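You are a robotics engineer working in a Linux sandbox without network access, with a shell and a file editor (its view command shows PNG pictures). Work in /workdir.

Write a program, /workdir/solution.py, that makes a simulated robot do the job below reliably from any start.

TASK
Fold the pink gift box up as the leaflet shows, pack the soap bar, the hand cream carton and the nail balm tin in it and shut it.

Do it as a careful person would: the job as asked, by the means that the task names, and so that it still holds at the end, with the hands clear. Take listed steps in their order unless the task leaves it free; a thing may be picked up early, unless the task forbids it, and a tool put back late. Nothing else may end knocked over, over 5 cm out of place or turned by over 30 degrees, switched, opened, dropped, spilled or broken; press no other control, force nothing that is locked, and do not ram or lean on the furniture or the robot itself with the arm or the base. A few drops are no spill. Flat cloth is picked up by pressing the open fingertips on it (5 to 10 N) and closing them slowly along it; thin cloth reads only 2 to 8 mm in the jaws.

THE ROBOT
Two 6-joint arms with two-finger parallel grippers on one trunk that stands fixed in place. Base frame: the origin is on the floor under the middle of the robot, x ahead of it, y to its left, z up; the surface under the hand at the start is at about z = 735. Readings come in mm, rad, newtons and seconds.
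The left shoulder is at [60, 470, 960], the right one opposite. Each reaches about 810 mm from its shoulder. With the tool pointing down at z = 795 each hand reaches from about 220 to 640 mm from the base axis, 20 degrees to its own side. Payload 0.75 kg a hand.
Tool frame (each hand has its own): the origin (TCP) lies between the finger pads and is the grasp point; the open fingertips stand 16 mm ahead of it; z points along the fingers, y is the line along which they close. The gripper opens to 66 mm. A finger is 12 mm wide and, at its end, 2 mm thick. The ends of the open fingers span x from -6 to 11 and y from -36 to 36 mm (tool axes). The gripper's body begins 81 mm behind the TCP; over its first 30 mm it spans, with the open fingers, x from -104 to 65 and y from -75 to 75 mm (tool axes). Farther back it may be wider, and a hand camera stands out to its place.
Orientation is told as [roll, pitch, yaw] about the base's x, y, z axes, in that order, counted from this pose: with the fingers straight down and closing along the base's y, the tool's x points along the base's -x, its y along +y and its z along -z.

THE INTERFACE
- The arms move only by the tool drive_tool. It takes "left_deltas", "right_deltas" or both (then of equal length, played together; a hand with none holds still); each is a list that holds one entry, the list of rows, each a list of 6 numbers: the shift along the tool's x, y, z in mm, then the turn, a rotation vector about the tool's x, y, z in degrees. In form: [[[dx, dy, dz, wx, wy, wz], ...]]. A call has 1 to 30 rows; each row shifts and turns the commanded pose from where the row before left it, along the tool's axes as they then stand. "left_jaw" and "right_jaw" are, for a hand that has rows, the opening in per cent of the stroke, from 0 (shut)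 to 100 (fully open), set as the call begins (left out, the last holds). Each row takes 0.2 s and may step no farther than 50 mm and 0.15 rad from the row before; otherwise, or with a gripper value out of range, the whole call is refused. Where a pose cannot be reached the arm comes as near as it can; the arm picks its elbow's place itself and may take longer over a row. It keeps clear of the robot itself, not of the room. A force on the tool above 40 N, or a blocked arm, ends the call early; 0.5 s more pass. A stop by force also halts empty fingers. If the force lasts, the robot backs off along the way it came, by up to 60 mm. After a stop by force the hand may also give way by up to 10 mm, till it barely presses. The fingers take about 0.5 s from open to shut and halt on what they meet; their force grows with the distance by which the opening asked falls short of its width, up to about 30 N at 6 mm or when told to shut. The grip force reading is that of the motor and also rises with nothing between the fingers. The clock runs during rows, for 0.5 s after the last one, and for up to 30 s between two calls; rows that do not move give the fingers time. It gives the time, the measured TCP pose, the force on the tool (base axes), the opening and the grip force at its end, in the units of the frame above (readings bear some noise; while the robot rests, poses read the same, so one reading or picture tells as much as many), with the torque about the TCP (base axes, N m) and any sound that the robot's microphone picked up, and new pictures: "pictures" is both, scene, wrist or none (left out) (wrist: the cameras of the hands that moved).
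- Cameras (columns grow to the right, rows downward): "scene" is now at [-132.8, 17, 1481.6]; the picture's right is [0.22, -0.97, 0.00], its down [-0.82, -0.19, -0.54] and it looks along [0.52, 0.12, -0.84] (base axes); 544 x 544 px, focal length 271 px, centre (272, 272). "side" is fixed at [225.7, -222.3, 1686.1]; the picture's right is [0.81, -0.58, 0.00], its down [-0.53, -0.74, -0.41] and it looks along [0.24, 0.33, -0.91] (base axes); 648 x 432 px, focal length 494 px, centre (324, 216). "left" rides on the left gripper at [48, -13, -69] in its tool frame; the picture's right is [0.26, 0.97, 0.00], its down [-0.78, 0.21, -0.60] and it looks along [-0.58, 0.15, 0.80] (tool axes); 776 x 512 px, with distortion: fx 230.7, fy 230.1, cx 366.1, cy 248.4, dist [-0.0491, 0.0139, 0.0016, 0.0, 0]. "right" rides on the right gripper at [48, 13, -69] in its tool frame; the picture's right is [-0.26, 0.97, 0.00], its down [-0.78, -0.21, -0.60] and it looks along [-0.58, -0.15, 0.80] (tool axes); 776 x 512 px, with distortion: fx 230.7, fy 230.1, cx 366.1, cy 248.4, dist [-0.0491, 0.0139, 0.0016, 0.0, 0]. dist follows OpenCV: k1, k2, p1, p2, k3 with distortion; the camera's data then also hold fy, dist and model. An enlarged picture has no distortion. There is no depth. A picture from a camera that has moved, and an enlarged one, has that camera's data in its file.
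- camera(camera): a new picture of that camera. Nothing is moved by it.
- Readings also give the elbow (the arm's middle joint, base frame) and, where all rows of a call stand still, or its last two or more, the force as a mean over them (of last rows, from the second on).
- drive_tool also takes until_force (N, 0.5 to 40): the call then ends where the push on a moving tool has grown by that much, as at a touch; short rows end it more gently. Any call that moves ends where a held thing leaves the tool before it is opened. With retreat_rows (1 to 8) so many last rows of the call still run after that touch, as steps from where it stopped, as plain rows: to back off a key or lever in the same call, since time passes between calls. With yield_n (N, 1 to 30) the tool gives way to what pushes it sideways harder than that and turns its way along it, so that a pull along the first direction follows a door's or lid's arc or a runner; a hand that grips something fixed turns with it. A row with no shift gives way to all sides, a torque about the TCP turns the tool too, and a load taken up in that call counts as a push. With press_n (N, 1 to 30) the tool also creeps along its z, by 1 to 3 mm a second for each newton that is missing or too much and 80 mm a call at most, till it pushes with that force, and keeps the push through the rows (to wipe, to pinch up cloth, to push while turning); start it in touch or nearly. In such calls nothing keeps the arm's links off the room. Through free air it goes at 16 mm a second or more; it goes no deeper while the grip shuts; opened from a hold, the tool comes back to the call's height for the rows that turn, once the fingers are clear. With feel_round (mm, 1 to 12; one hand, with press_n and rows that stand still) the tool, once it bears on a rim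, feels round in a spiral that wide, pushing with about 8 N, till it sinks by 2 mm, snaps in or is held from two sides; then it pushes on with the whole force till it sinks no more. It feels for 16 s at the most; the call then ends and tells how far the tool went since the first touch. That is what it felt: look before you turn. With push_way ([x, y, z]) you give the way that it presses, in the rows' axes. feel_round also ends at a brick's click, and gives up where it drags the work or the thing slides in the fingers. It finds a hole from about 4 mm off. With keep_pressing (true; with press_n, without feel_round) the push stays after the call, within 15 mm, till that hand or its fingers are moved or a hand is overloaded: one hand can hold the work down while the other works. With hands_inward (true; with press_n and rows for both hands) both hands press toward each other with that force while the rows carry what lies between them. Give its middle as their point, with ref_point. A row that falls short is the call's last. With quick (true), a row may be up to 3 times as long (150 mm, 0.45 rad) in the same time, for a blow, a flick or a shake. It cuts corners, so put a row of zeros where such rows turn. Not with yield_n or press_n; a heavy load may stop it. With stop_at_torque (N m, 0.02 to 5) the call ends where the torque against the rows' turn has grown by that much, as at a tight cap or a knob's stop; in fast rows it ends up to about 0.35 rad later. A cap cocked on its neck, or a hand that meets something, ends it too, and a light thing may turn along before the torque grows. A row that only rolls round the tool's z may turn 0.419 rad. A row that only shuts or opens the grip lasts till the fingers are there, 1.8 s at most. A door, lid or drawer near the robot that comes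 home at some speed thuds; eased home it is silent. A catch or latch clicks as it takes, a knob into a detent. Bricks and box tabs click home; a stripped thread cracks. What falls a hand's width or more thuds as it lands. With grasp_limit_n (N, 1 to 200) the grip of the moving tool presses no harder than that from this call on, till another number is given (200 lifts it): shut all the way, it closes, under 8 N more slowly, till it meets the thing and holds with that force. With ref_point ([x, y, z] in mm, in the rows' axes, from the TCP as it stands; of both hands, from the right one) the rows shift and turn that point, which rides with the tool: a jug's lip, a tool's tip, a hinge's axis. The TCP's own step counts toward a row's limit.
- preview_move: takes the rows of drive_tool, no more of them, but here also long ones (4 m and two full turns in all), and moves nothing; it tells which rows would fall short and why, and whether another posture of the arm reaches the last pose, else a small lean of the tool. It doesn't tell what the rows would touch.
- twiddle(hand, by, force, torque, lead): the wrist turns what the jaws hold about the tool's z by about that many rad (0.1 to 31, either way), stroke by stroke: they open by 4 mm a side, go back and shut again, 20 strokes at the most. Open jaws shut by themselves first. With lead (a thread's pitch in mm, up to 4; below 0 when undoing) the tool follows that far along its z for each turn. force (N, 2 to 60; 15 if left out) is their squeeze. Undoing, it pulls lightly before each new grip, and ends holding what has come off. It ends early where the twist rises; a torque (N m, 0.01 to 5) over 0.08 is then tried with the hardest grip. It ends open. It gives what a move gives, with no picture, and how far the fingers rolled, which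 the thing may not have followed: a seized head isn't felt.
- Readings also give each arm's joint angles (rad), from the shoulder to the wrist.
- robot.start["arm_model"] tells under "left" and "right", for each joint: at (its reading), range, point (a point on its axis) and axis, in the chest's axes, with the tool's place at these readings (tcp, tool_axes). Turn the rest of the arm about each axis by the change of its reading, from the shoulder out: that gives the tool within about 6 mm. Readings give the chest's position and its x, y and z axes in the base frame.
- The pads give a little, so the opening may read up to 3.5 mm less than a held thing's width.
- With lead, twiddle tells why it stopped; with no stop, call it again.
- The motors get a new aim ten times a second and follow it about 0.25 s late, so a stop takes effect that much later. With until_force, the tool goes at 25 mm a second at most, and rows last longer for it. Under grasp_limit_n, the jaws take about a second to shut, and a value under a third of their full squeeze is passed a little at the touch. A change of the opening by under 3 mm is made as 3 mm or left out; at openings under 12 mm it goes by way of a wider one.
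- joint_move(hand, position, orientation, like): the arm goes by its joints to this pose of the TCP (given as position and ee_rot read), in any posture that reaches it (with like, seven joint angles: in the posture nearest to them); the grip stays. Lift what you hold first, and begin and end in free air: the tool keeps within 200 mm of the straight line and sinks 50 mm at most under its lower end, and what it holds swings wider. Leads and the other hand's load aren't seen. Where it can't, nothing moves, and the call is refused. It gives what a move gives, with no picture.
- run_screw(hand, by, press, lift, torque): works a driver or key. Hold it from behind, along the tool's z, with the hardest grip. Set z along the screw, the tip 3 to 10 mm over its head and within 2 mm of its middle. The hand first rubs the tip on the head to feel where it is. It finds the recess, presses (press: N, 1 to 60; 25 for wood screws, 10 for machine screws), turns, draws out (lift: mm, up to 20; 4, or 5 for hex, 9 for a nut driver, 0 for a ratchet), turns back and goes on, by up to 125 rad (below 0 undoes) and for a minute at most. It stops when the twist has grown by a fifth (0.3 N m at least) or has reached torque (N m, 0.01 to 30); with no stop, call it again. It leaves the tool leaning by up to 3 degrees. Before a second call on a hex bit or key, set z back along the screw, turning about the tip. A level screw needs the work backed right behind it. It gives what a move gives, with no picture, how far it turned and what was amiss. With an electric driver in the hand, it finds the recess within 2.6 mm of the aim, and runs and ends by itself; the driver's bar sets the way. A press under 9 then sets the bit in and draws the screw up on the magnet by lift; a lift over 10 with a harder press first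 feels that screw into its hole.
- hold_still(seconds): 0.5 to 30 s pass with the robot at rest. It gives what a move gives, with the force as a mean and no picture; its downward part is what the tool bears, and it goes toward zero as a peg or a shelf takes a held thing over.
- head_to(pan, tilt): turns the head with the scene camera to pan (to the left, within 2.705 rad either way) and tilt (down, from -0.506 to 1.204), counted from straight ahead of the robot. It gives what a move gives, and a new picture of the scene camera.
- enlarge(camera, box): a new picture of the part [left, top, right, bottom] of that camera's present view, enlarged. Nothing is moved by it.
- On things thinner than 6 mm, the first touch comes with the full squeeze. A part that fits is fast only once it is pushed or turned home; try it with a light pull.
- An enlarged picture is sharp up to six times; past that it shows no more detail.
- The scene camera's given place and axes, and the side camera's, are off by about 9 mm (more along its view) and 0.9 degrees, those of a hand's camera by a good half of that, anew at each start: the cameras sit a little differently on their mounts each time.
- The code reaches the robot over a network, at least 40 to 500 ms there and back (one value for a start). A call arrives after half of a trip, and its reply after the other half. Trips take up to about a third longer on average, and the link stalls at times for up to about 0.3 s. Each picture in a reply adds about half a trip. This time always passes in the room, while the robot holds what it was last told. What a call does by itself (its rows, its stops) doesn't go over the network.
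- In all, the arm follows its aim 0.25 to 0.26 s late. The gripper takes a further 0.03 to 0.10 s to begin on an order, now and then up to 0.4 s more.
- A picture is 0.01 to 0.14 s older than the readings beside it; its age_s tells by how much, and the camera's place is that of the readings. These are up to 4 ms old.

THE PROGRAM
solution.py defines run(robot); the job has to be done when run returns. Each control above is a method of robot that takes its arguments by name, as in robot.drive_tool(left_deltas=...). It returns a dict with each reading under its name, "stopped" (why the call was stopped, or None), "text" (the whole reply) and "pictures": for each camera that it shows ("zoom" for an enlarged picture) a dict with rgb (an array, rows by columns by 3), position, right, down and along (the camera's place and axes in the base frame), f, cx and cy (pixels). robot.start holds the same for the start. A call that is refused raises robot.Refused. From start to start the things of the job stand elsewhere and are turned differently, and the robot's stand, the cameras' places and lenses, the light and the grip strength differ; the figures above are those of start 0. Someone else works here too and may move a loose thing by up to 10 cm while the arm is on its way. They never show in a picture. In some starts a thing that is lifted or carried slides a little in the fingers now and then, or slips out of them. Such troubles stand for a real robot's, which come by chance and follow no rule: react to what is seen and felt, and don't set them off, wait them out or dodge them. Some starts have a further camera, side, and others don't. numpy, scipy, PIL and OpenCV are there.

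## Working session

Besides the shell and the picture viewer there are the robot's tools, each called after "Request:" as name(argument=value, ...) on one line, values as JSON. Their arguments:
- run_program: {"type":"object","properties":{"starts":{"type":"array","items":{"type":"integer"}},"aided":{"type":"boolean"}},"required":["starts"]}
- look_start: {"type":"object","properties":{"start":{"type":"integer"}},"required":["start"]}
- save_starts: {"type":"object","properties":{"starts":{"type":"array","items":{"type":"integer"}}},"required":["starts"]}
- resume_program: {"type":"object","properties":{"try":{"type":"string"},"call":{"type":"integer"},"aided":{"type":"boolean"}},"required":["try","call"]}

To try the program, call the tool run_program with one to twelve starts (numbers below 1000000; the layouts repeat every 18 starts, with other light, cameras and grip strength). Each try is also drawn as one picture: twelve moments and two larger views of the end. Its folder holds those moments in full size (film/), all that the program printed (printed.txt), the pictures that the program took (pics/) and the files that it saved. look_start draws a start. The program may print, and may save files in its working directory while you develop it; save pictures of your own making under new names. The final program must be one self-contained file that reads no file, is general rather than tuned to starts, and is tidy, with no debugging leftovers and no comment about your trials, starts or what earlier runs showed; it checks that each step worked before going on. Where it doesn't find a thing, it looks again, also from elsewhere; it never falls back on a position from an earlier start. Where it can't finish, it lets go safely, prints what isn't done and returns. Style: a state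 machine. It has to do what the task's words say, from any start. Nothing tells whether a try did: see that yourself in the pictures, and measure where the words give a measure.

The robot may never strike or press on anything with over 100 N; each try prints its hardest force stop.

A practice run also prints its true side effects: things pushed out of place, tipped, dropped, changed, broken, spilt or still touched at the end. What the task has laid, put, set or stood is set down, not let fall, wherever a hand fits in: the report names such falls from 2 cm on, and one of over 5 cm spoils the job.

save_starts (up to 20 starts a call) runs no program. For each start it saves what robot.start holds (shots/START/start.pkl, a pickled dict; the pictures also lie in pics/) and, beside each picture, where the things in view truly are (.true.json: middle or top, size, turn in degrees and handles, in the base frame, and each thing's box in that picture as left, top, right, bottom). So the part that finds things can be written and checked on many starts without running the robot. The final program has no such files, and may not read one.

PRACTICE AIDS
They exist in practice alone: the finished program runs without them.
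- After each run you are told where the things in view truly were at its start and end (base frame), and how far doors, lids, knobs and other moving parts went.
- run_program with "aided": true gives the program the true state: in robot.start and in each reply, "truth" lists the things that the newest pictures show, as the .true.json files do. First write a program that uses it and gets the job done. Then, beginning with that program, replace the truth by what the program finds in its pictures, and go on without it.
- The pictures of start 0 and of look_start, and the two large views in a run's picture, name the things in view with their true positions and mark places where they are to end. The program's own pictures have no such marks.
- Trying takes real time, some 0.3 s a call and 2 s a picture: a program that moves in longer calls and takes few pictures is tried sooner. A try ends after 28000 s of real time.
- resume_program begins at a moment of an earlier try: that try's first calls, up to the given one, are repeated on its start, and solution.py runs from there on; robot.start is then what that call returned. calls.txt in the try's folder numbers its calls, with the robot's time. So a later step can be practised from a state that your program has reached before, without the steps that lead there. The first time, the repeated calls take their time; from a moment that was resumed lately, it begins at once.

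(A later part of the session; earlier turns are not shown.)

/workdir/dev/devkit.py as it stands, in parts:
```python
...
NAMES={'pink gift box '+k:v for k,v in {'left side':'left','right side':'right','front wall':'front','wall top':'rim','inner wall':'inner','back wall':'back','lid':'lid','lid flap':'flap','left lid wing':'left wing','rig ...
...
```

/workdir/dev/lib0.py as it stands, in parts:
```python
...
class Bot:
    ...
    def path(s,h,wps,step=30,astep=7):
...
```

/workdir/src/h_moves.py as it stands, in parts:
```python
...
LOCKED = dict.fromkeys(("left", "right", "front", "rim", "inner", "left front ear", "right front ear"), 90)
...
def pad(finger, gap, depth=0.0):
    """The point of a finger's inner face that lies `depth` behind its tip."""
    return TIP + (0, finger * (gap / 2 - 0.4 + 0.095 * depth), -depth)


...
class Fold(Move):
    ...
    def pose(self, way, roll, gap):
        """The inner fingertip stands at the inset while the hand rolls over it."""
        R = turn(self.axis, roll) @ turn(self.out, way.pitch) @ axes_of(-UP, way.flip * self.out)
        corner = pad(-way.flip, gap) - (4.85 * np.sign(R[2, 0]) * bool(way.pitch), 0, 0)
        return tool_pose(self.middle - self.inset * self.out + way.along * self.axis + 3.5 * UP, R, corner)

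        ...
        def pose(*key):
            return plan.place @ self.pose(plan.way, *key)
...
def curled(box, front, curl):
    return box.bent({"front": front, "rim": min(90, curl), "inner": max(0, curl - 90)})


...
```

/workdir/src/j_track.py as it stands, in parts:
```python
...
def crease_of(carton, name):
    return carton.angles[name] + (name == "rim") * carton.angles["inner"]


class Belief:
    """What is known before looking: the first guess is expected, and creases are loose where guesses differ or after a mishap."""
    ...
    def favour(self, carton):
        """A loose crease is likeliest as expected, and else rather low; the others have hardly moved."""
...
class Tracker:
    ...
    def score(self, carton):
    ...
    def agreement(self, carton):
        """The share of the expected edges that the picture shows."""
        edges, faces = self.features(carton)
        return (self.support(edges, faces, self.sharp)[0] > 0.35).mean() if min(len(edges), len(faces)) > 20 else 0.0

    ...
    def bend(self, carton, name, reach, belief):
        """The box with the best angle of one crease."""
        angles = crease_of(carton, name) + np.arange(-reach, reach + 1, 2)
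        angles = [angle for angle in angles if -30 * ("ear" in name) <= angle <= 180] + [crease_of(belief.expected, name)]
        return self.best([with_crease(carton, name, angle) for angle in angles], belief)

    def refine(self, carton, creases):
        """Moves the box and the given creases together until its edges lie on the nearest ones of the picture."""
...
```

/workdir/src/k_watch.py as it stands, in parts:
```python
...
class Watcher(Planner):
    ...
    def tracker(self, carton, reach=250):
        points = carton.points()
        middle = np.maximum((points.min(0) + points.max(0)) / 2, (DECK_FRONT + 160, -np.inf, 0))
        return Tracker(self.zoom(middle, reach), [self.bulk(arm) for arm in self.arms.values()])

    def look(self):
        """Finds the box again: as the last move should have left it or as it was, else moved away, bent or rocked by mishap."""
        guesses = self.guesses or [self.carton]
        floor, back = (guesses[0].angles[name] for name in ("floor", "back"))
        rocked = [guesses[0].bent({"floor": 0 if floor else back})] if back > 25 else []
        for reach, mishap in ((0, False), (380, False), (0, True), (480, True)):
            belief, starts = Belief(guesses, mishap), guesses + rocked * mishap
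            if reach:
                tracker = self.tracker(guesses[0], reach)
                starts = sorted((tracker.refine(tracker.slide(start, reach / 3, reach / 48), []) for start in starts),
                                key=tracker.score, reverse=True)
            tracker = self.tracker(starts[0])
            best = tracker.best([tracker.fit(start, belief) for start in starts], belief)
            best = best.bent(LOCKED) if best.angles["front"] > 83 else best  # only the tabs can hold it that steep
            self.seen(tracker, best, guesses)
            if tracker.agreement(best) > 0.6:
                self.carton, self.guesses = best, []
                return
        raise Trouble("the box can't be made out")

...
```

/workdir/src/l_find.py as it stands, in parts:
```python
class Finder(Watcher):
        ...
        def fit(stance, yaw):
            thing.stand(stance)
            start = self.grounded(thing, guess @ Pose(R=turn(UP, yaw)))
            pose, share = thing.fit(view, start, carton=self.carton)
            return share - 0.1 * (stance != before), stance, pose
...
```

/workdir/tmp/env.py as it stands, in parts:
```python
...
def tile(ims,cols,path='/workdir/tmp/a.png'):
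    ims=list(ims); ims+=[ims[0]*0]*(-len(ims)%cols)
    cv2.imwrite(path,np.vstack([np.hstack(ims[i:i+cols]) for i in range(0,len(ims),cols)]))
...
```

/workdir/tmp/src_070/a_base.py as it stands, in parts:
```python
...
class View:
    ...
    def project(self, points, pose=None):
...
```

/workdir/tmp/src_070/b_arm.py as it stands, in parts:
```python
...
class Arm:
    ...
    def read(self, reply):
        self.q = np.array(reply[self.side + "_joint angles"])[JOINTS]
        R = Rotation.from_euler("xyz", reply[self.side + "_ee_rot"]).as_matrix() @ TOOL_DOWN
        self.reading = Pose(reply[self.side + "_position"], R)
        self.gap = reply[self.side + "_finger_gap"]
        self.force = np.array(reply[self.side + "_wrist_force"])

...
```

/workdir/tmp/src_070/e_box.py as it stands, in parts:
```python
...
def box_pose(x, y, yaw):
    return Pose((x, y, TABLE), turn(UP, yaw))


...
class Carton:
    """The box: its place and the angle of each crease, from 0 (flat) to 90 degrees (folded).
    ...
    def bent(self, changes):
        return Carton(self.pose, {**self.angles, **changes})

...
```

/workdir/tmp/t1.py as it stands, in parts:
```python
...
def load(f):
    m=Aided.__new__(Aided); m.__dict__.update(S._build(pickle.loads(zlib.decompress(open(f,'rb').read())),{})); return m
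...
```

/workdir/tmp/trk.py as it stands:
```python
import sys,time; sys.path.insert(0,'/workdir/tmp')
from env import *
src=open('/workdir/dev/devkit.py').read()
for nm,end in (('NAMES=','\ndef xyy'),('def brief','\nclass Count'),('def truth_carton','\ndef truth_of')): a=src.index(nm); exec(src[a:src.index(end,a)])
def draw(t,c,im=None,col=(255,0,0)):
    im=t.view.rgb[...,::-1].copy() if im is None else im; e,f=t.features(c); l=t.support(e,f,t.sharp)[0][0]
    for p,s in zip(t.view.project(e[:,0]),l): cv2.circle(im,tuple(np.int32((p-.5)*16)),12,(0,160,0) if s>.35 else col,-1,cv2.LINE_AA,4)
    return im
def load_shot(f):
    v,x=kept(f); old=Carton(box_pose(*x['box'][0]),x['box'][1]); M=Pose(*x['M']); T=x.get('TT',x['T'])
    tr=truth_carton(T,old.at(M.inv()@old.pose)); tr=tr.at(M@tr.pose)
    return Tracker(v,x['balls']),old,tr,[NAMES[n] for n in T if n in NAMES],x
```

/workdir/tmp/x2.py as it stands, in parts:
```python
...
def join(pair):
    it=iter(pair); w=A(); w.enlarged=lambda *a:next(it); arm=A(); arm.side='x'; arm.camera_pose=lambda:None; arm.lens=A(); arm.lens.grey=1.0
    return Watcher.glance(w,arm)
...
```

```bash
cd /workdir; cut -c1-130 runs/072_start85/out.txt | head -22| sed -E 's/ +/ /g'; cut -c1-130 runs/073_start88/out.txt | sed -E 's/ +/ /g'; cd tmp; python3 -c "
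from h1 import *
fs=sorted(glob.glob('/workdir/runs/072_start85/snap_*.png')); gs=sorted(glob.glob('/workdir/runs/073_start88/snap_*.png')); print(len(fs),len(gs),cv2.imread(fs[0]).shape)
tile([cv2.resize(cv2.imread(f),(420,420),interpolation=cv2.INTER_AREA) for f in [fs[6],fs[9],fs[12],gs[5],gs[8],gs[10]]],3)"
```

```text
resumed 4.0 503
roll the front wall in costs 3.3
 503 t=0 cpu=2 roll the front wall in right 0.0 {} [ 40 -129 60] [0. 0.]
 503 t=0 cpu=2 hold the box down left 0.2 {} [-70 84 7] [-0.1 -0.2]
 503 t=0 cpu=2 hold the box down left 2.2 {} [-70 -56 60] [ 0.2 -0.1]
 507 l [-68 83 10] [ 1.6 -0.4 0.7] g0 [-1 1 2] [-2.8 -0.2 -0.2] fro=35 lfe=88
 509 l [-69 82 5] [ 1.2 -1.7 1.8] g0 [0 1 4] [-2.8 -0.2 -0.2] fro=35 lfe=88
 514 r [ 39 -129 59] [-1. -0.5 -0.7] g0 [0 0 1] [-2.7 -0.4 -0.1] fro=35 rim=51 lfe=88 rfe=88
 516 r [ 40 -104 73] [ 0.4 -2.7 -1.2] g0 [-2 -3 1] [-3.2 -0.4 -0.1] fro=42 rim=52 lfe=88 rfe=88
 518 r [ 41 -71 76] [ 1.2 -3. -2.1] g13 [-2 -4 0] [-3.3 -0.3 -0.1] fro=63 rim=64 inn=3 lfe=88 rfe=88
 520 r [ 42 -58 72] [ 1.7 -2.6 -2.1] g24 [-2 -4 0] [-3.3 -0.3 -0.2] fro=76 rim=69 inn=4 lfe=88 rfe=94
 522 r [ 41 -55 69] [ 1.2 -1.5 -1.2] g35 [-2 -5 2] [-3.3 -0.3 -0.2] fro=81 rim=72 inn=4 lfe=89 rfe=103
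 524 r [ 42 -55 63] [ 1.6 -1.4 -0.4] g45 [1 0 3] [-3.3 -0.3 -0.1] fro=81 rim=81 inn=7 lfe=89 rfe=107
 526 r [ 41 -54 58] [1.2 0. 0.8] g53 [1 1 3] [-3.1 -0.2 -0.1] fro=84 rim=85 inn=8 lfe=92 rfe=110
 528 r [ 42 -54 52] [ 1.6 -1.5 3.4] g52 [-2 -7 8] [-3.3 -0.2 -0. ] fro=84 rim=92 inn=10 lfe=91 rfe=106
 530 r [ 42 -47 49] [ 2.4 0.6 10.8] g47 [-3 -8 14] [-3. -0.1 -0. ] fro=84 rim=79 inn=27 lfe=89 rfe=106
 532 r [ 43 -42 43] [ 2.7 5.6 17.1] g42 [-1 -3 18] [-2.8 -0.1 -0.1] fro=88 rim=44 inn=70 rfe=106
 534 r [ 44 -42 42] [ 3.5 8.6 24.6] g35 [-2 -6 27] [-3. -0.4 -0.3] fro=91 rim=24 inn=93 rfe=106
 536 r [ 42 -45 41] [ 2.3 8.9 28.6] g30 [-2 -4 19] [-3. -0.5 -0.3] fro=91 rim=6 inn=116 rfe=102
 538 r [ 43 -46 41] [ 3.1 12. 30.3] g28 [-1 1 18] [-3.2 -0.5 -0.3] fro=91 rim=7 inn=116 lfe=96 rfe=101
 540 r [ 43 -47 42] [ 2.7 11. 31.3] g24 [-3 -7 21] [-3.2 -0.5 -0.2] fro=91 rim=6 inn=122 lfe=94 rfe=98
 542 r [ 43 -48 38] [ 2.8 9.5 27.6] g23 [-2 -2 12] [-3.3 -0.5 -0.2] fro=91 rim=28 inn=106 lfe=94 rfe=97
resumed 0.0 428
bend the front wall's top costs 8.2
 428 t=0 cpu=16 bend the front wall's top right 8.1 {'flip': 1} [ -28 -133 50] [0.2 0. ]
 428 t=0 cpu=16 hold the box down left 0.2 {} [68 81 7] [-0.1 -0.2]
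 433 l [65 81 7] [-2.6 0.7 -2.1] g0 [ 1 -1 0] [-2.1 -0.3 -0.2] fro=35 rfe=86
 435 l [67 80 4] [-0.7 -0.6 0.9] g0 [-3 2 7] [ 1.2 -2.6 -0.2] fro=35 rfe=86
 hover 248 0.85 [ 4.4 -2.6 -0.1] err [2.6 0.5 0.2]
 440 r [ -28 -133 50] [ 0.1 -0.1 0.7] g44 [0 1 1] [-2.7 -0.4 -0.2] fro=35 lfe=86 rfe=86
 442 r [ -28 -122 50] [-0.2 -0.6 0.3] g44 [-1 -4 1] [-2.7 -0.4 -0.2] fro=37 lfe=86 rfe=86
 444 r [-25 -64 78] [ 1.6 -2. -3.2] g44 [ 0 -6 1] [-2.3 -0.6 -0.2] fro=70 rim=5 inn=5 lfe=87 rfe=87
 446 r [-26 -75 81] [ 0.6 0.1 -0.5] g18 [ 1 4 -1] [-2.3 0.7 -0.1] fro=68 rim=5 inn=4 lfe=87 rfe=87
 448 r [-20 -75 43] [ 0.3 -1.3 -0.7] g18 [0 0 0] [-2.4 -0.6 -0.2] fro=69 rim=4 inn=4 lfe=87 rfe=87
 450 r [-19 -75 43] [ 0.7 -1.3 -0.6] g10 [0 1 2] [-2.3 -0.5 -0.2] fro=71 rim=5 inn=4 lfe=87 rfe=87
 452 r [-19 -81 43] [0.5 0.2 0.6] g10 [-1 -3 1] [-2.3 -0.1 -0.2] fro=64 rim=9 inn=8 lfe=87 rfe=87
 454 r [-20 -89 40] [0.4 1.9 1.7] g11 [ 0 -1 1] [-2.3 -0.1 -0.2] fro=52 rim=23 inn=14 lfe=87 rfe=87
HALT 455 stopped in row 3 (right hand): the held thing left the tool; the commanded pose is now the measured one []
 458 r [-19 -98 33] [1.5 0.6 0.5] g10 [1 2 4] [-1.9 -1.1 0. ] fro=41 rim=54 inn=4 lfe=87 rfe=87
 460 r [ -19 -106 26] [ 1. -1.4 0.4] g8 [-1 -5 2] [-1.7 -1.3 0.1] fro=27 rim=78 inn=6 lfe=87 rfe=87
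 bent gap 7.5 F [ 0.4 -5.7 1.8]
 463 r [ -20 -105 64] [ 0.5 -1. 3.3] g30 [ 2 4 -1] [-2. -0.9 0. ] fro=36 rim=44 lfe=87 rfe=87
 465 r [ -29 -113 119] [ 0.2 -2.4 4.4] g30 [ 0 0 -2] [-2. -0.9 0. ] fro=36 rim=44 lfe=87 rfe=87
 467 l [64 82 13] [ 0.9 -1.3 5.7] g0 [ 1 -1 -1] [-2. -0.9 0. ] fro=36 rim=44 lfe=87 rfe=87
 469 l [67 90 38] [1.2 1.3 3.3] g0 [ 1 0 -2] [-2. -0.9 0. ] fro=36 rim=44 lfe=87 rfe=87
 -> moved [ 4.5 -3.4 0.1] 0.85 rim=45 | err [2.5 0.1 0.3] 
17 16 (544, 544, 3)
```

View /workdir/tmp/a.png

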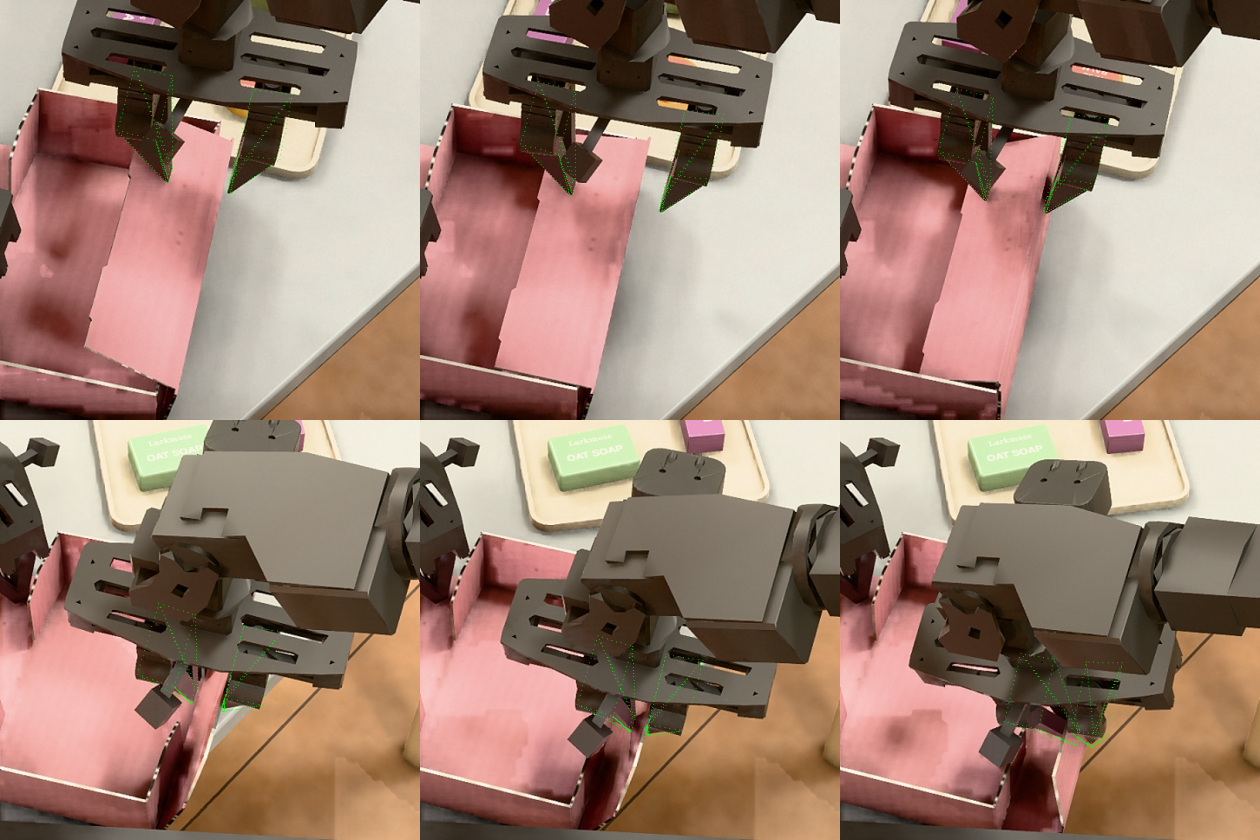

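```bash
cd /workdir/tmp; cat > x10.py <<'EOF'
from h1 import *
from trk import NAMES
for d in sorted(glob.glob('/workdir/runs/07[01]_start*')):
    row=[];A={};prev=None;last={}
    for f in sorted(glob.glob(d+'/look_*.pkl')):
        x=pickle.load(open(f,'rb'))['extra']; B=dict(A); A.update({NAMES[n]:t['now'] for n,t in x['T'].items() if n in NAMES}); w=x['what']
        if w in('fold the left','fold the right'): last[w[9:]]='%.0f(%.0f)'%(A[w[9:]],x['best'][1][w[9:]])
        if w.startswith('raise') and len(row)<1: row.append('ears: %.0f %.0f'%(B['left'],B['right']))
        if w.startswith('roll'): row.append('roll: %.1f %.1f e %.0f %.0f f%.0f r%.0f -> %s'%(*[B.get(k,0) for k in('left','right','left front ear','right front ear','front','rim')],'ok' if A['front']>85 else 'FAIL'))
    print(d[-2:],last.get('left'),last.get('right'),*row,sep=' | ')
EOF
python3 x10.py; sed -n '1,/class Carton/p' ../src/e_box.py | head -50
```

```text
67 | 84(86) | 93(93) | ears: 85 85 | roll: 84.5 85.6 e 86 -14 f0 r51 -> FAIL


# ---------------------------------------------------------------- the blank
# Box frame: origin on the table under the floor's middle, x to the right, y toward the lid.

CARD = 1.5
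HALF_X, HALF_Y, HEIGHT = 86.0, 59.5, 52.0
SET_SHARE = 0.615  # the share of a bend that a crease keeps


def both_halves(half):
    return half + [(-x, y) for x, y in reversed(half)]


def make_panels():
    """name: (parent, a point of the hinge, the hinge's axis, outline in the flat blank)."""
    panels = {
        "floor": (None, (0, 59.5), (-1, 0), both_halves([(86, -59.5), (86, 59.5)])),
        "front": ("floor", (0, -59.5), (-1, 0), both_halves([(86, -111.5), (86, -59.5)])),
        "rim": ("front", (0, -111.5), (-1, 0), both_halves([(84.4, -116.2), (84.4, -111.5)])),
        "inner": ("rim", (0, -116.2), (-1, 0), both_halves([(31, -167.1), (33, -169.2), (63, -169.2), (65, -167.1),
                                                             (82, -167.1), (84.4, -116.2)])),
        "back": ("floor", (0, 59.5), (1, 0), both_halves([(86, 59.5), (86, 111.5)])),
        "lid": ("back", (0, 111.5), (1, 0), both_halves([(82.6, 111.5), (82.6, 224)])),
        "flap": ("lid", (0, 224), (1, 0), both_halves([(78.5, 224), (66.6, 269.3)])),
    }
    for side, s in (("left", -1), ("right", 1)):
        def mirrored(outline, sy=1):
            return [(s * x, sy * y) for x, y in outline][::s * sy]
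        ear = [(88, 57.2), (137.2, 57.2), (137.3, 96.2), (127.3, 116.4), (88, 116.4)]
        wing = [(82.6, 117.2), (92.5, 119.9), (100.4, 125.2), (107.6, 132.9), (115.9, 144.4), (127.6, 167.3),
                (127.6, 203), (82.6, 220.5)]
        wall = [(86, -57.2), (138.5, -57.2), (138.5, 57.2), (86, 57.2)]
        panels[side] = ("floor", (s * 86, 0), (0, -s), mirrored(wall))
        panels[side + " front ear"] = (side, (0, -57.2), (-1, 0), mirrored(ear, -1))
        panels[side + " back ear"] = (side, (0, 57.2), (1, 0), mirrored(ear))
        panels[side + " wing"] = ("lid", (s * 82.6, 0), (0, -s), mirrored(wing))
    return panels


PANELS = make_panels()
OUTLINE = np.array(both_halves([
    (31, -167.1), (33, -169.2), (63, -169.2), (65, -167.1), (82, -167.1), (84.4, -116.6), (88, -116.4),
    (127.3, -116.4), (137.3, -96.2), (137.2, -57), (138.5, -57), (138.5, 57), (137.2, 57), (137.3, 96.2),
    (127.3, 116.4), (88, 116.4), (82.6, 117.2), (92.5, 119.9), (100.4, 125.2), (107.6, 132.9), (115.9, 144.4),
    (127.6, 167.3), (127.6, 203), (82.6, 220.5), (78.5, 224), (66.6, 269.3)]))


def outline_samples(polygon, step=4.0):
    """Points along a counter-clockwise polygon, clear of its corners, with the edges' directions."""Traceback (most recent call last):
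  File "/workdir/tmp/x10.py", line 7, in <module>
    if w in('fold the left','fold the right'): last[w[9:]]='%.0f(%.0f)'%(A[w[9:]],x['best'][1][w[9:]])
                                                                         ~^^^^^^^
KeyError: 'right'
```

```bash
cd /workdir/tmp; cat > x10.py <<'EOF'
from h1 import *
from trk import NAMES
for d in sorted(glob.glob('/workdir/runs/07[01]_start*')):
    S={'left':[],'right':[]}
    for f in sorted(glob.glob(d+'/look_*.pkl')):
        x=pickle.load(open(f,'rb'))['extra']; A={NAMES[n]:t['now'] for n,t in x['T'].items() if n in NAMES}; w=x['what']; b=x['best'][1]
        if w.startswith('roll'): break
        for s in S:
            if b[s]>70: S[s].append((A.get(s),b[s]))
    print(d[-2:],*[s[0]+': '+' '.join('%.0f'%a for a,b in v if a)+' ('+'%.0f'%v[0][1]+'..%.0f)'%v[-1][1] for s,v in S.items()],sep=' | ')
EOF
python3 x10.py
```

```text
67 | l: 84 84 84 85 85 85 85 85 85 85 85 84 (86..86) | r: 93 87 86 86 85 85 87 84 87 85 85 86 (93..85)
70 | l: 88 86 86 86 86 86 86 86 86 88 (87..88) | r: 85 84 84 84 83 85 84 84 84 85 84 (85..85)
71 | l: 89 89 89 90 90 90 90 90 90 90 (89..89) | r: 86 83 83 83 (86..83)
72 | l: 88 89 89 90 89 89 89 89 (88..89) | r: 86 86 (87..86)
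73 | l: 88 87 87 87 88 88 88 88 87 87 87 87 (87..86) | r:  (88..89)
74 | l: 88 88 88 88 89 88 84 84 83 83 (87..83) | r: 88 88 87 87 88 88 89 89 89 88 87 87 (88..87)
75 | l: 84 84 84 85 85 85 85 84 84 (84..85) | r: 86 86 87 (87..85)
76 | l: 88 87 87 86 87 84 84 84 84 84 84 84 (87..83) | r: 88 86 86 86 86 86 (86..86)
77 | l: 86 86 86 86 86 86 86 85 85 85 (86..85) | r: 89 (89..90)
78 | l: 88 89 89 90 89 89 89 88 88 87 (88..87) | r: 87 86 (89..85)
79 | l: 88 88 88 88 88 86 86 86 86 86 86 86 86 86 86 86 86 86 86 86 86 86 (87..85) | r: 81 81 80 80 80 81 80 82 82 82 (82..84)
80 | l: 86 86 86 86 86 86 86 86 86 87 87 87 87 86 86 87 (86..85) | r: 83 82 82 81 80 (83..80)
81 | l: 89 88 88 88 90 90 90 88 88 88 87 87 87 (89..86) | r:  (88..90)
82 | l: 86 86 86 86 86 86 86 86 (86..86) | r: 86 86 86 86 86 85 86 86 86 86 85 (87..85)
83 | l: 88 89 89 89 88 88 86 85 84 84 (88..83) | r: 88 86 86 86 86 86 86 (87..87)
84 | l: 89 89 89 89 88 88 87 87 (88..88) | r: 87 87 86 86 85 85 85 (87..84)
85 | l: 86 86 86 87 86 86 86 86 87 87 87 (86..87) | r: 86 85 85 84 84 84 84 82 77 75 73 73 (85..75)
86 | l: 89 88 88 88 89 90 89 90 90 90 89 90 (89..91) | r: 89 90 90 90 90 90 90 90 88 (89..88)
87 | l: 87 87 87 87 88 88 88 88 87 87 87 88 87 (87..87) | r: 87 87 86 85 84 84 84 83 (87..84)
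88 | l: 88 88 88 87 87 87 87 86 86 89 89 (87..89) | r: 87 85 85 85 85 85 85 85 83 84 85 85 84 84 (86..84)
89 | l: 88 88 88 89 89 89 89 88 88 89 (88..89) | r: 87 86 86 84 85 (87..86)
91 | l: 88 88 87 87 89 89 89 89 89 88 88 (88..87) | r:  (88..89)
95 | l: 88 88 88 89 89 90 90 89 88 (88..88) | r: 87 88 87 88 88 (87..86)
97 | l: 88 89 89 89 89 89 88 88 88 90 (88..89) | r: 78 85 84 84 84 83 83 83 83 82 82 83 (78..83)
```

```bash
cd /workdir/tmp; cat > x11.py <<'EOF'
from h1 import *
from trk import load_shot,brief,draw
ims=[]
for f in ['/workdir/runs/071_start88/look_0455.pkl']+[f for f in sorted(glob.glob('/workdir/runs/070_start73/look_*.pkl')) if pickle.load(open(f,'rb'))['extra']['what'].startswith('bend')][:1]:
    t,old,tr,names,x=load_shot(f); print(f,names)
    gs=[Carton(box_pose(*g[0]),g[1]) for g in x['guesses']]; b=Belief(gs,False)
    for g in gs:
        c=t.fit(g,b); print(g.angles['front'],g.angles['rim'],'->',c.angles['front'],c.angles['rim'],t.score(c),b.favour(c),t.agreement(c))
    S=np.array([[t.score(curled(c,fr,r)) for r in range(0,61,5)] for fr in range(30,66,2)]); print(np.round(S-S.max()).astype(int)[::1].max(1),np.round(S-S.max()).astype(int).max(0))
    u=t.view.project(c.pose((0,-90,40))).astype(int)
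    for im in (t.view.rgb[...,::-1],draw(t,c),draw(t,curled(c,36,45))): ims.append(cv2.resize(np.pad(im,((150,150),(150,150),(0,0)))[u[1]:u[1]+300,u[0]+50:u[0]+250],None,fx=1.3,fy=1.3))
tile(ims,6)
EOF
python3 x11.py
```

```text
Traceback (most recent call last):
  File "/workdir/tmp/x11.py", line 5, in <module>
    t,old,tr,names,x=load_shot(f); print(f,names)
                     ~~~~~~~~~^^^
  File "/workdir/tmp/trk.py", line 10, in load_shot
    v,x=kept(f); old=Carton(box_pose(*x['box'][0]),x['box'][1]); M=Pose(*x['M']); T=x.get('TT',x['T'])
        ~~~~^^^
  File "/workdir/tmp/env.py", line 13, in kept
    d=pickle.load(open(f,'rb')); R=d['R']
                  ~~~~^^^^^^^^
FileNotFoundError: [Errno 2] No such file or directory: '/workdir/runs/071_start88/look_0455.pkl'
```

View /workdir/tmp/a.png

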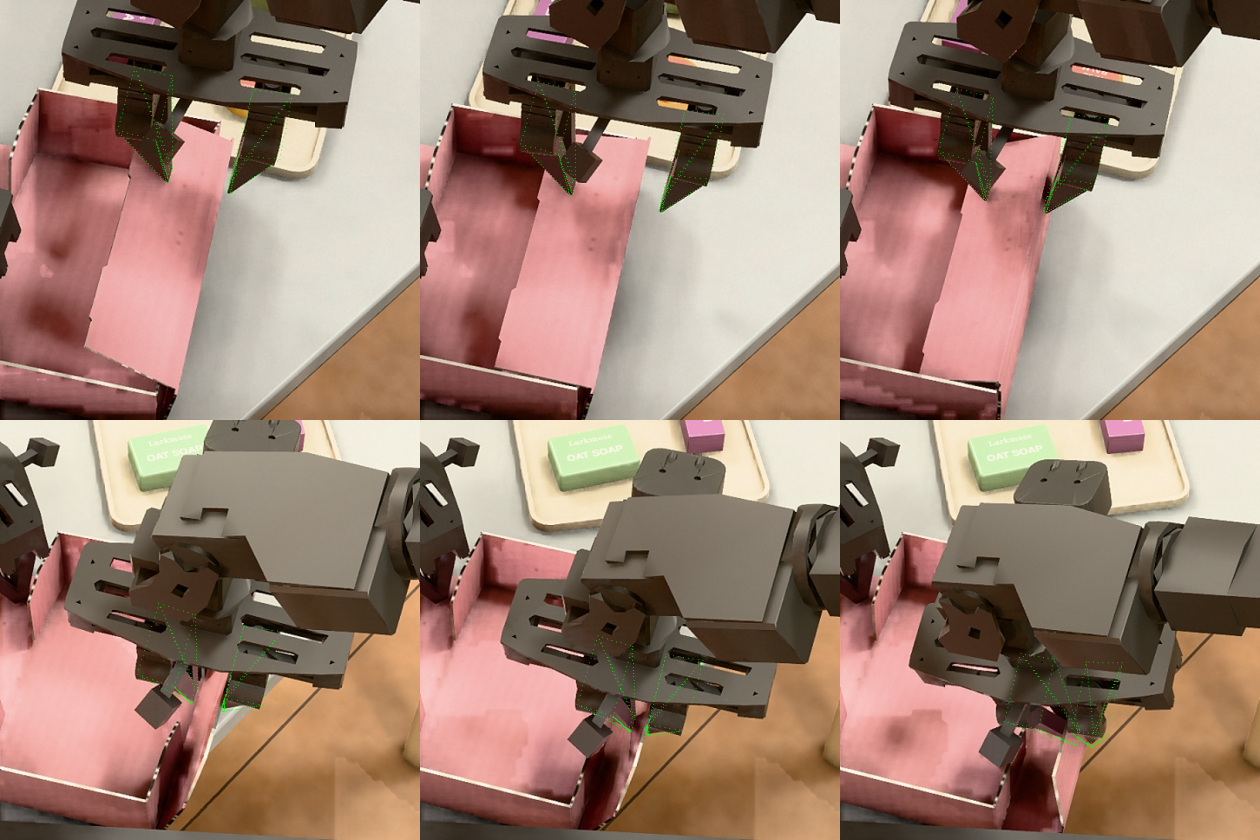

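```bash
cd /workdir/tmp; python3 - <<'EOF'
a=open('x11.py').read()
i=a.index("for f in ['"); j=a.index('\n',i)
a=a[:i]+"for f in [[f for f in sorted(glob.glob('/workdir/runs/%s/look_*.pkl'%d)) if pickle.load(open(f,'rb'))['extra']['what'].startswith('bend')][0] for d in('071_start88','070_start73')]:"+a[j:]
open('x11.py','w').write(a)
EOF
python3 x11.py
```

```text
/workdir/runs/071_start88/look_0454.pkl ['flap', 'left wing', 'lid', 'right wing', 'left back ear', 'back', 'right back ear', 'left', 'inner', 'right']
42 45 -> 31.414752449620394 57.74584138409007 139.35689154524198 -0.025901991495885335 0.752895752895753
36.45770228398192 0.0 -> 61.78138789761257 2.399911184846467 146.48857502231547 -2.6834838416242444 0.7645833333333333
[-12 -18 -17 -22   0  -7 -23  -8 -16 -26  -9  -9 -21 -21  -8 -14 -23 -22] [-22 -14  -8 -21  -9  -9 -16  -8  -7   0 -20 -17 -12]
/workdir/runs/070_start73/look_0435.pkl ['left', 'left back ear', 'left front ear', 'left wing', 'inner', 'back', 'rim', 'front', 'lid', 'right back ear']
42 45 -> 27.29994896195561 49.7305290524107 181.3629283726629 2.091770940878701 0.7935702199661591
37.38216668041332 0.0 -> 49.54440795050351 8.437154232856273 184.20292037950776 0.8375491143430661 0.8770053475935828
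[-31 -48 -66 -38   0 -36 -59 -39 -32 -33 -53 -35 -25 -56 -60 -59 -58 -68] [-25 -33 -32 -33 -36 -34   0 -38 -38 -31 -46 -53 -54]
```

```bash
cd /workdir; cat > tmp/ed.py <<'EOF'
import sys; sys.path.insert(0,'dev'); from sub import sub
T='src/j_track.py'
open(T,'a').write('''
    def locate(self, guesses, belief):
        """The best fit near any guess. The front wall's crease and its rim's can stand in for each other, so all pairs are tried."""
        carton = self.best([self.fit(guess, belief) for guess in guesses], belief)
        if carton.angles["front"] > 83:
            return carton.bent(LOCKED)  # only the tabs can hold it that steep
        if "rim" not in belief.loose:
            return carton
        pairs = sorted((self.bend(curled(carton, front, 56), "rim", 56, belief) for front in range(20, 60, 2)), key=self.score)
        return self.best([carton] + [self.refine(pair, ["front", "rim"]) for pair in pairs[-4:]], belief)
''')
K='src/k_watch.py'
sub(K,'''            best = tracker.best([tracker.fit(start, belief) for start in starts], belief)
            best = best.bent(LOCKED) if best.angles["front"] > 83 else best  # only the tabs can hold it that steep
''','''            best = tracker.locate(starts, belief)
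''')
EOF
python3 tmp/ed.py; cd tmp; cat > x12.py <<'EOF'
from h1 import *
from trk import load_shot,brief,draw
import time
for f in sorted(glob.glob('/workdir/runs/07[01]_start*/look_*.pkl')):
    x=pickle.load(open(f,'rb'))['extra']
    if not x['what'].startswith(('bend','roll')) or x['best'][1]['front']==90: continue
    t,old,tr,names,x=load_shot(f); t0=time.time()
    gs=[Carton(box_pose(*g[0]),g[1]) for g in x['guesses']]; c=t.locate(gs,Belief(gs,False)); o=x['best'][1]
    print(f[-16:-14],'%.0f,%.0f -> %.0f,%.0f %.2f'%(o['front'],o['rim'],c.angles['front'],crease_of(c,'rim'),t.agreement(c)),'true',*['%.0f'%tr.angles[k] if k in names else '?' for k in('front','rim')],'%.0fs'%(time.time()-t0),end=' | ')
EOF
python3 x12.py; cd ..; echo; grep -E "stroke|cpu=.* fold the left wing|-> moved" runs/071_start81/out.txt | tail -24 | cut -c1-110;  grep -A3 " off " runs/071_start87/out.txt | cut -c1-150
```

```text
67 35,53 -> 35,53 0.84 true ? 51 6s | 70 31,51 -> 31,51 0.83 true ? ? 6s | 71 37,46 -> 37,46 0.84 true ? 46 6s | 72 36,48 -> 36,48 0.82 true 36 46 7s | 73 50,8 -> 39,29 0.88 true 37 29 7s | 73 34,45 -> 34,45 0.86 true 32 47 7s | 74 39,22 -> 39,22 0.88 true 37 24 7s | 74 40,43 -> 40,43 0.90 true 38 42 7s | 75 39,41 -> 39,41 0.89 true 38 41 7s | 76 35,50 -> 35,50 0.89 true ? 48 6s | 77 36,45 -> 36,45 0.85 true ? ? 7s | 78 37,47 -> 37,47 0.90 true ? 46 7s | 80 35,52 -> 35,52 0.82 true ? ? 6s | 81 35,50 -> 35,50 0.90 true 33 50 7s | 82 36,51 -> 36,51 0.88 true 34 51 7s | 83 36,51 -> 36,51 0.89 true 35 50 7s | 84 37,27 -> 37,27 0.85 true 36 26 7s | 85 35,52 -> 36,52 0.89 true ? 51 7s | 85 51,90 -> 51,93 0.89 true ? 35 8s | 85 36,90 -> 36,97 0.84 true ? 92 8s | 86 36,42 -> 36,42 0.80 true 34 43 7s | 87 35,50 -> 35,50 0.86 true 34 49 7s | 88 62,2 -> 39,43 0.82 true ? ? 6s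 | 88 22,61 -> 38,38 0.77 true ? ? 7s | 88 42,69 -> 42,70 0.88 true ? ? 9s | 88 47,70 -> 47,70 0.87 true ? ? 9s | 89 35,53 -> 35,53 0.85 true ? 52 7s | 91 37,46 -> 37,46 0.91 true 35 46 7s | 95 38,36 -> 38,36 0.83 true ? ? 7s | 97 39,19 -> 39,19 0.85 true ? 21 6s | 97 38,47 -> 38,47 0.82 true ? 47 6s | 
  -> moved [ 0.1 -1.6  0.2] 0.88  | err [ 1.1  1.  -0.1] 
  -> moved [-0.8 -1.2 -0.6] 0.90 rim=50 | err [ 1.1  0.7 -0. ] 
  -> moved [2.  1.4 0.2] 0.76 fro=90 rim=90 inn=90 lef=90 | err [ 1.1  0.6 -0.1] 
  -> moved [-0.7  1.5  0. ] 0.94 flo=39 bac=39 | err [ 0.3  0.4 -0.4] 
   473 t=987 cpu=82 fold the left wing left 4.5 {'along': 0, 'pitch': -12, 'flip': 1} [-101  190    5] [-0.   
stroke 15.7 0 59.7 60.0
stroke 15.7 22.3 54.7 41.0
  -> moved [-1.2 -0.7  0. ] 0.88  | err [ 0.4  0.3 -0.1] 
   509 t=1055 cpu=84 fold the left wing left 4.2 {'along': 0, 'pitch': -12, 'flip': 1} [-101  190    5] [-0.  
stroke 10.5 1.4 54.4 55.5
stroke 10.5 20.8 50.1 54.3
stroke 10.5 33.2 44.8 50.5
  -> moved [-3.5 -0.8 -0.1] 0.85 lw=34 | err [ 0.2  0.2 -0.3] lbe=-3
   552 t=1136 cpu=87 fold the left wing left 3.6 {'along': 0, 'pitch': -12, 'flip': 1} [-101  190    5] [-0.  
stroke 13.2 34.4 46.9 42.2
stroke 13.2 34 47.1 35.7
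stroke 13.2 34 47.1 36.5
stroke 13.2 34 47.1 35.3
  -> moved [-0.8 -1.  -0.2] 0.84 lw=27 | err [ 0.7  0.1 -0.1] lw=-31
   605 t=1226 cpu=89 fold the left wing left 3.5 {'along': 0, 'pitch': -12, 'flip': 1} [-101  190    5] [-0.  
stroke 13.2 26.7 50.4 40.3
stroke 13.2 34 47.1 33.4
  -> moved [-1.3 -0.5 -0.1] 0.89 lw=58 | err [ 0.6  0.4 -0. ] lbe=-3
  -> moved [-1.  -2.9 -0.4] 0.87  | err [ 0.5  0.3 -0.1] lbe=-3
     off bac=89 lid=76 fla=98 lw=95 rw=96 [-0.1 -3.7 -0.2] [ -1.6 -95.9  91.1]
  -> moved [-1.6 -4.2 -0.5] 0.84 bac=86 lid=79 fla=107 lw=98 | err [ 0.4  0.7 -0.2] fla=11 lbe=-4
shut the lid costs 1.5
   1125 t=2422 cpu=177 shut the lid left 0.6 {} [ 0 30 69] [ 0.  -0.6]
--
     off bac=88 lid=82 fla=95 lw=95 rw=95 [ 0.2  1.4 -0.4] [ -0.  -96.3  90.8]
  -> moved [ 1.   1.8 -0.5] 0.82 lid=95 fla=90 lw=105 | err [ 0.9  0.6 -0.1] lw=11
END 1153 2494.2 185.8
```

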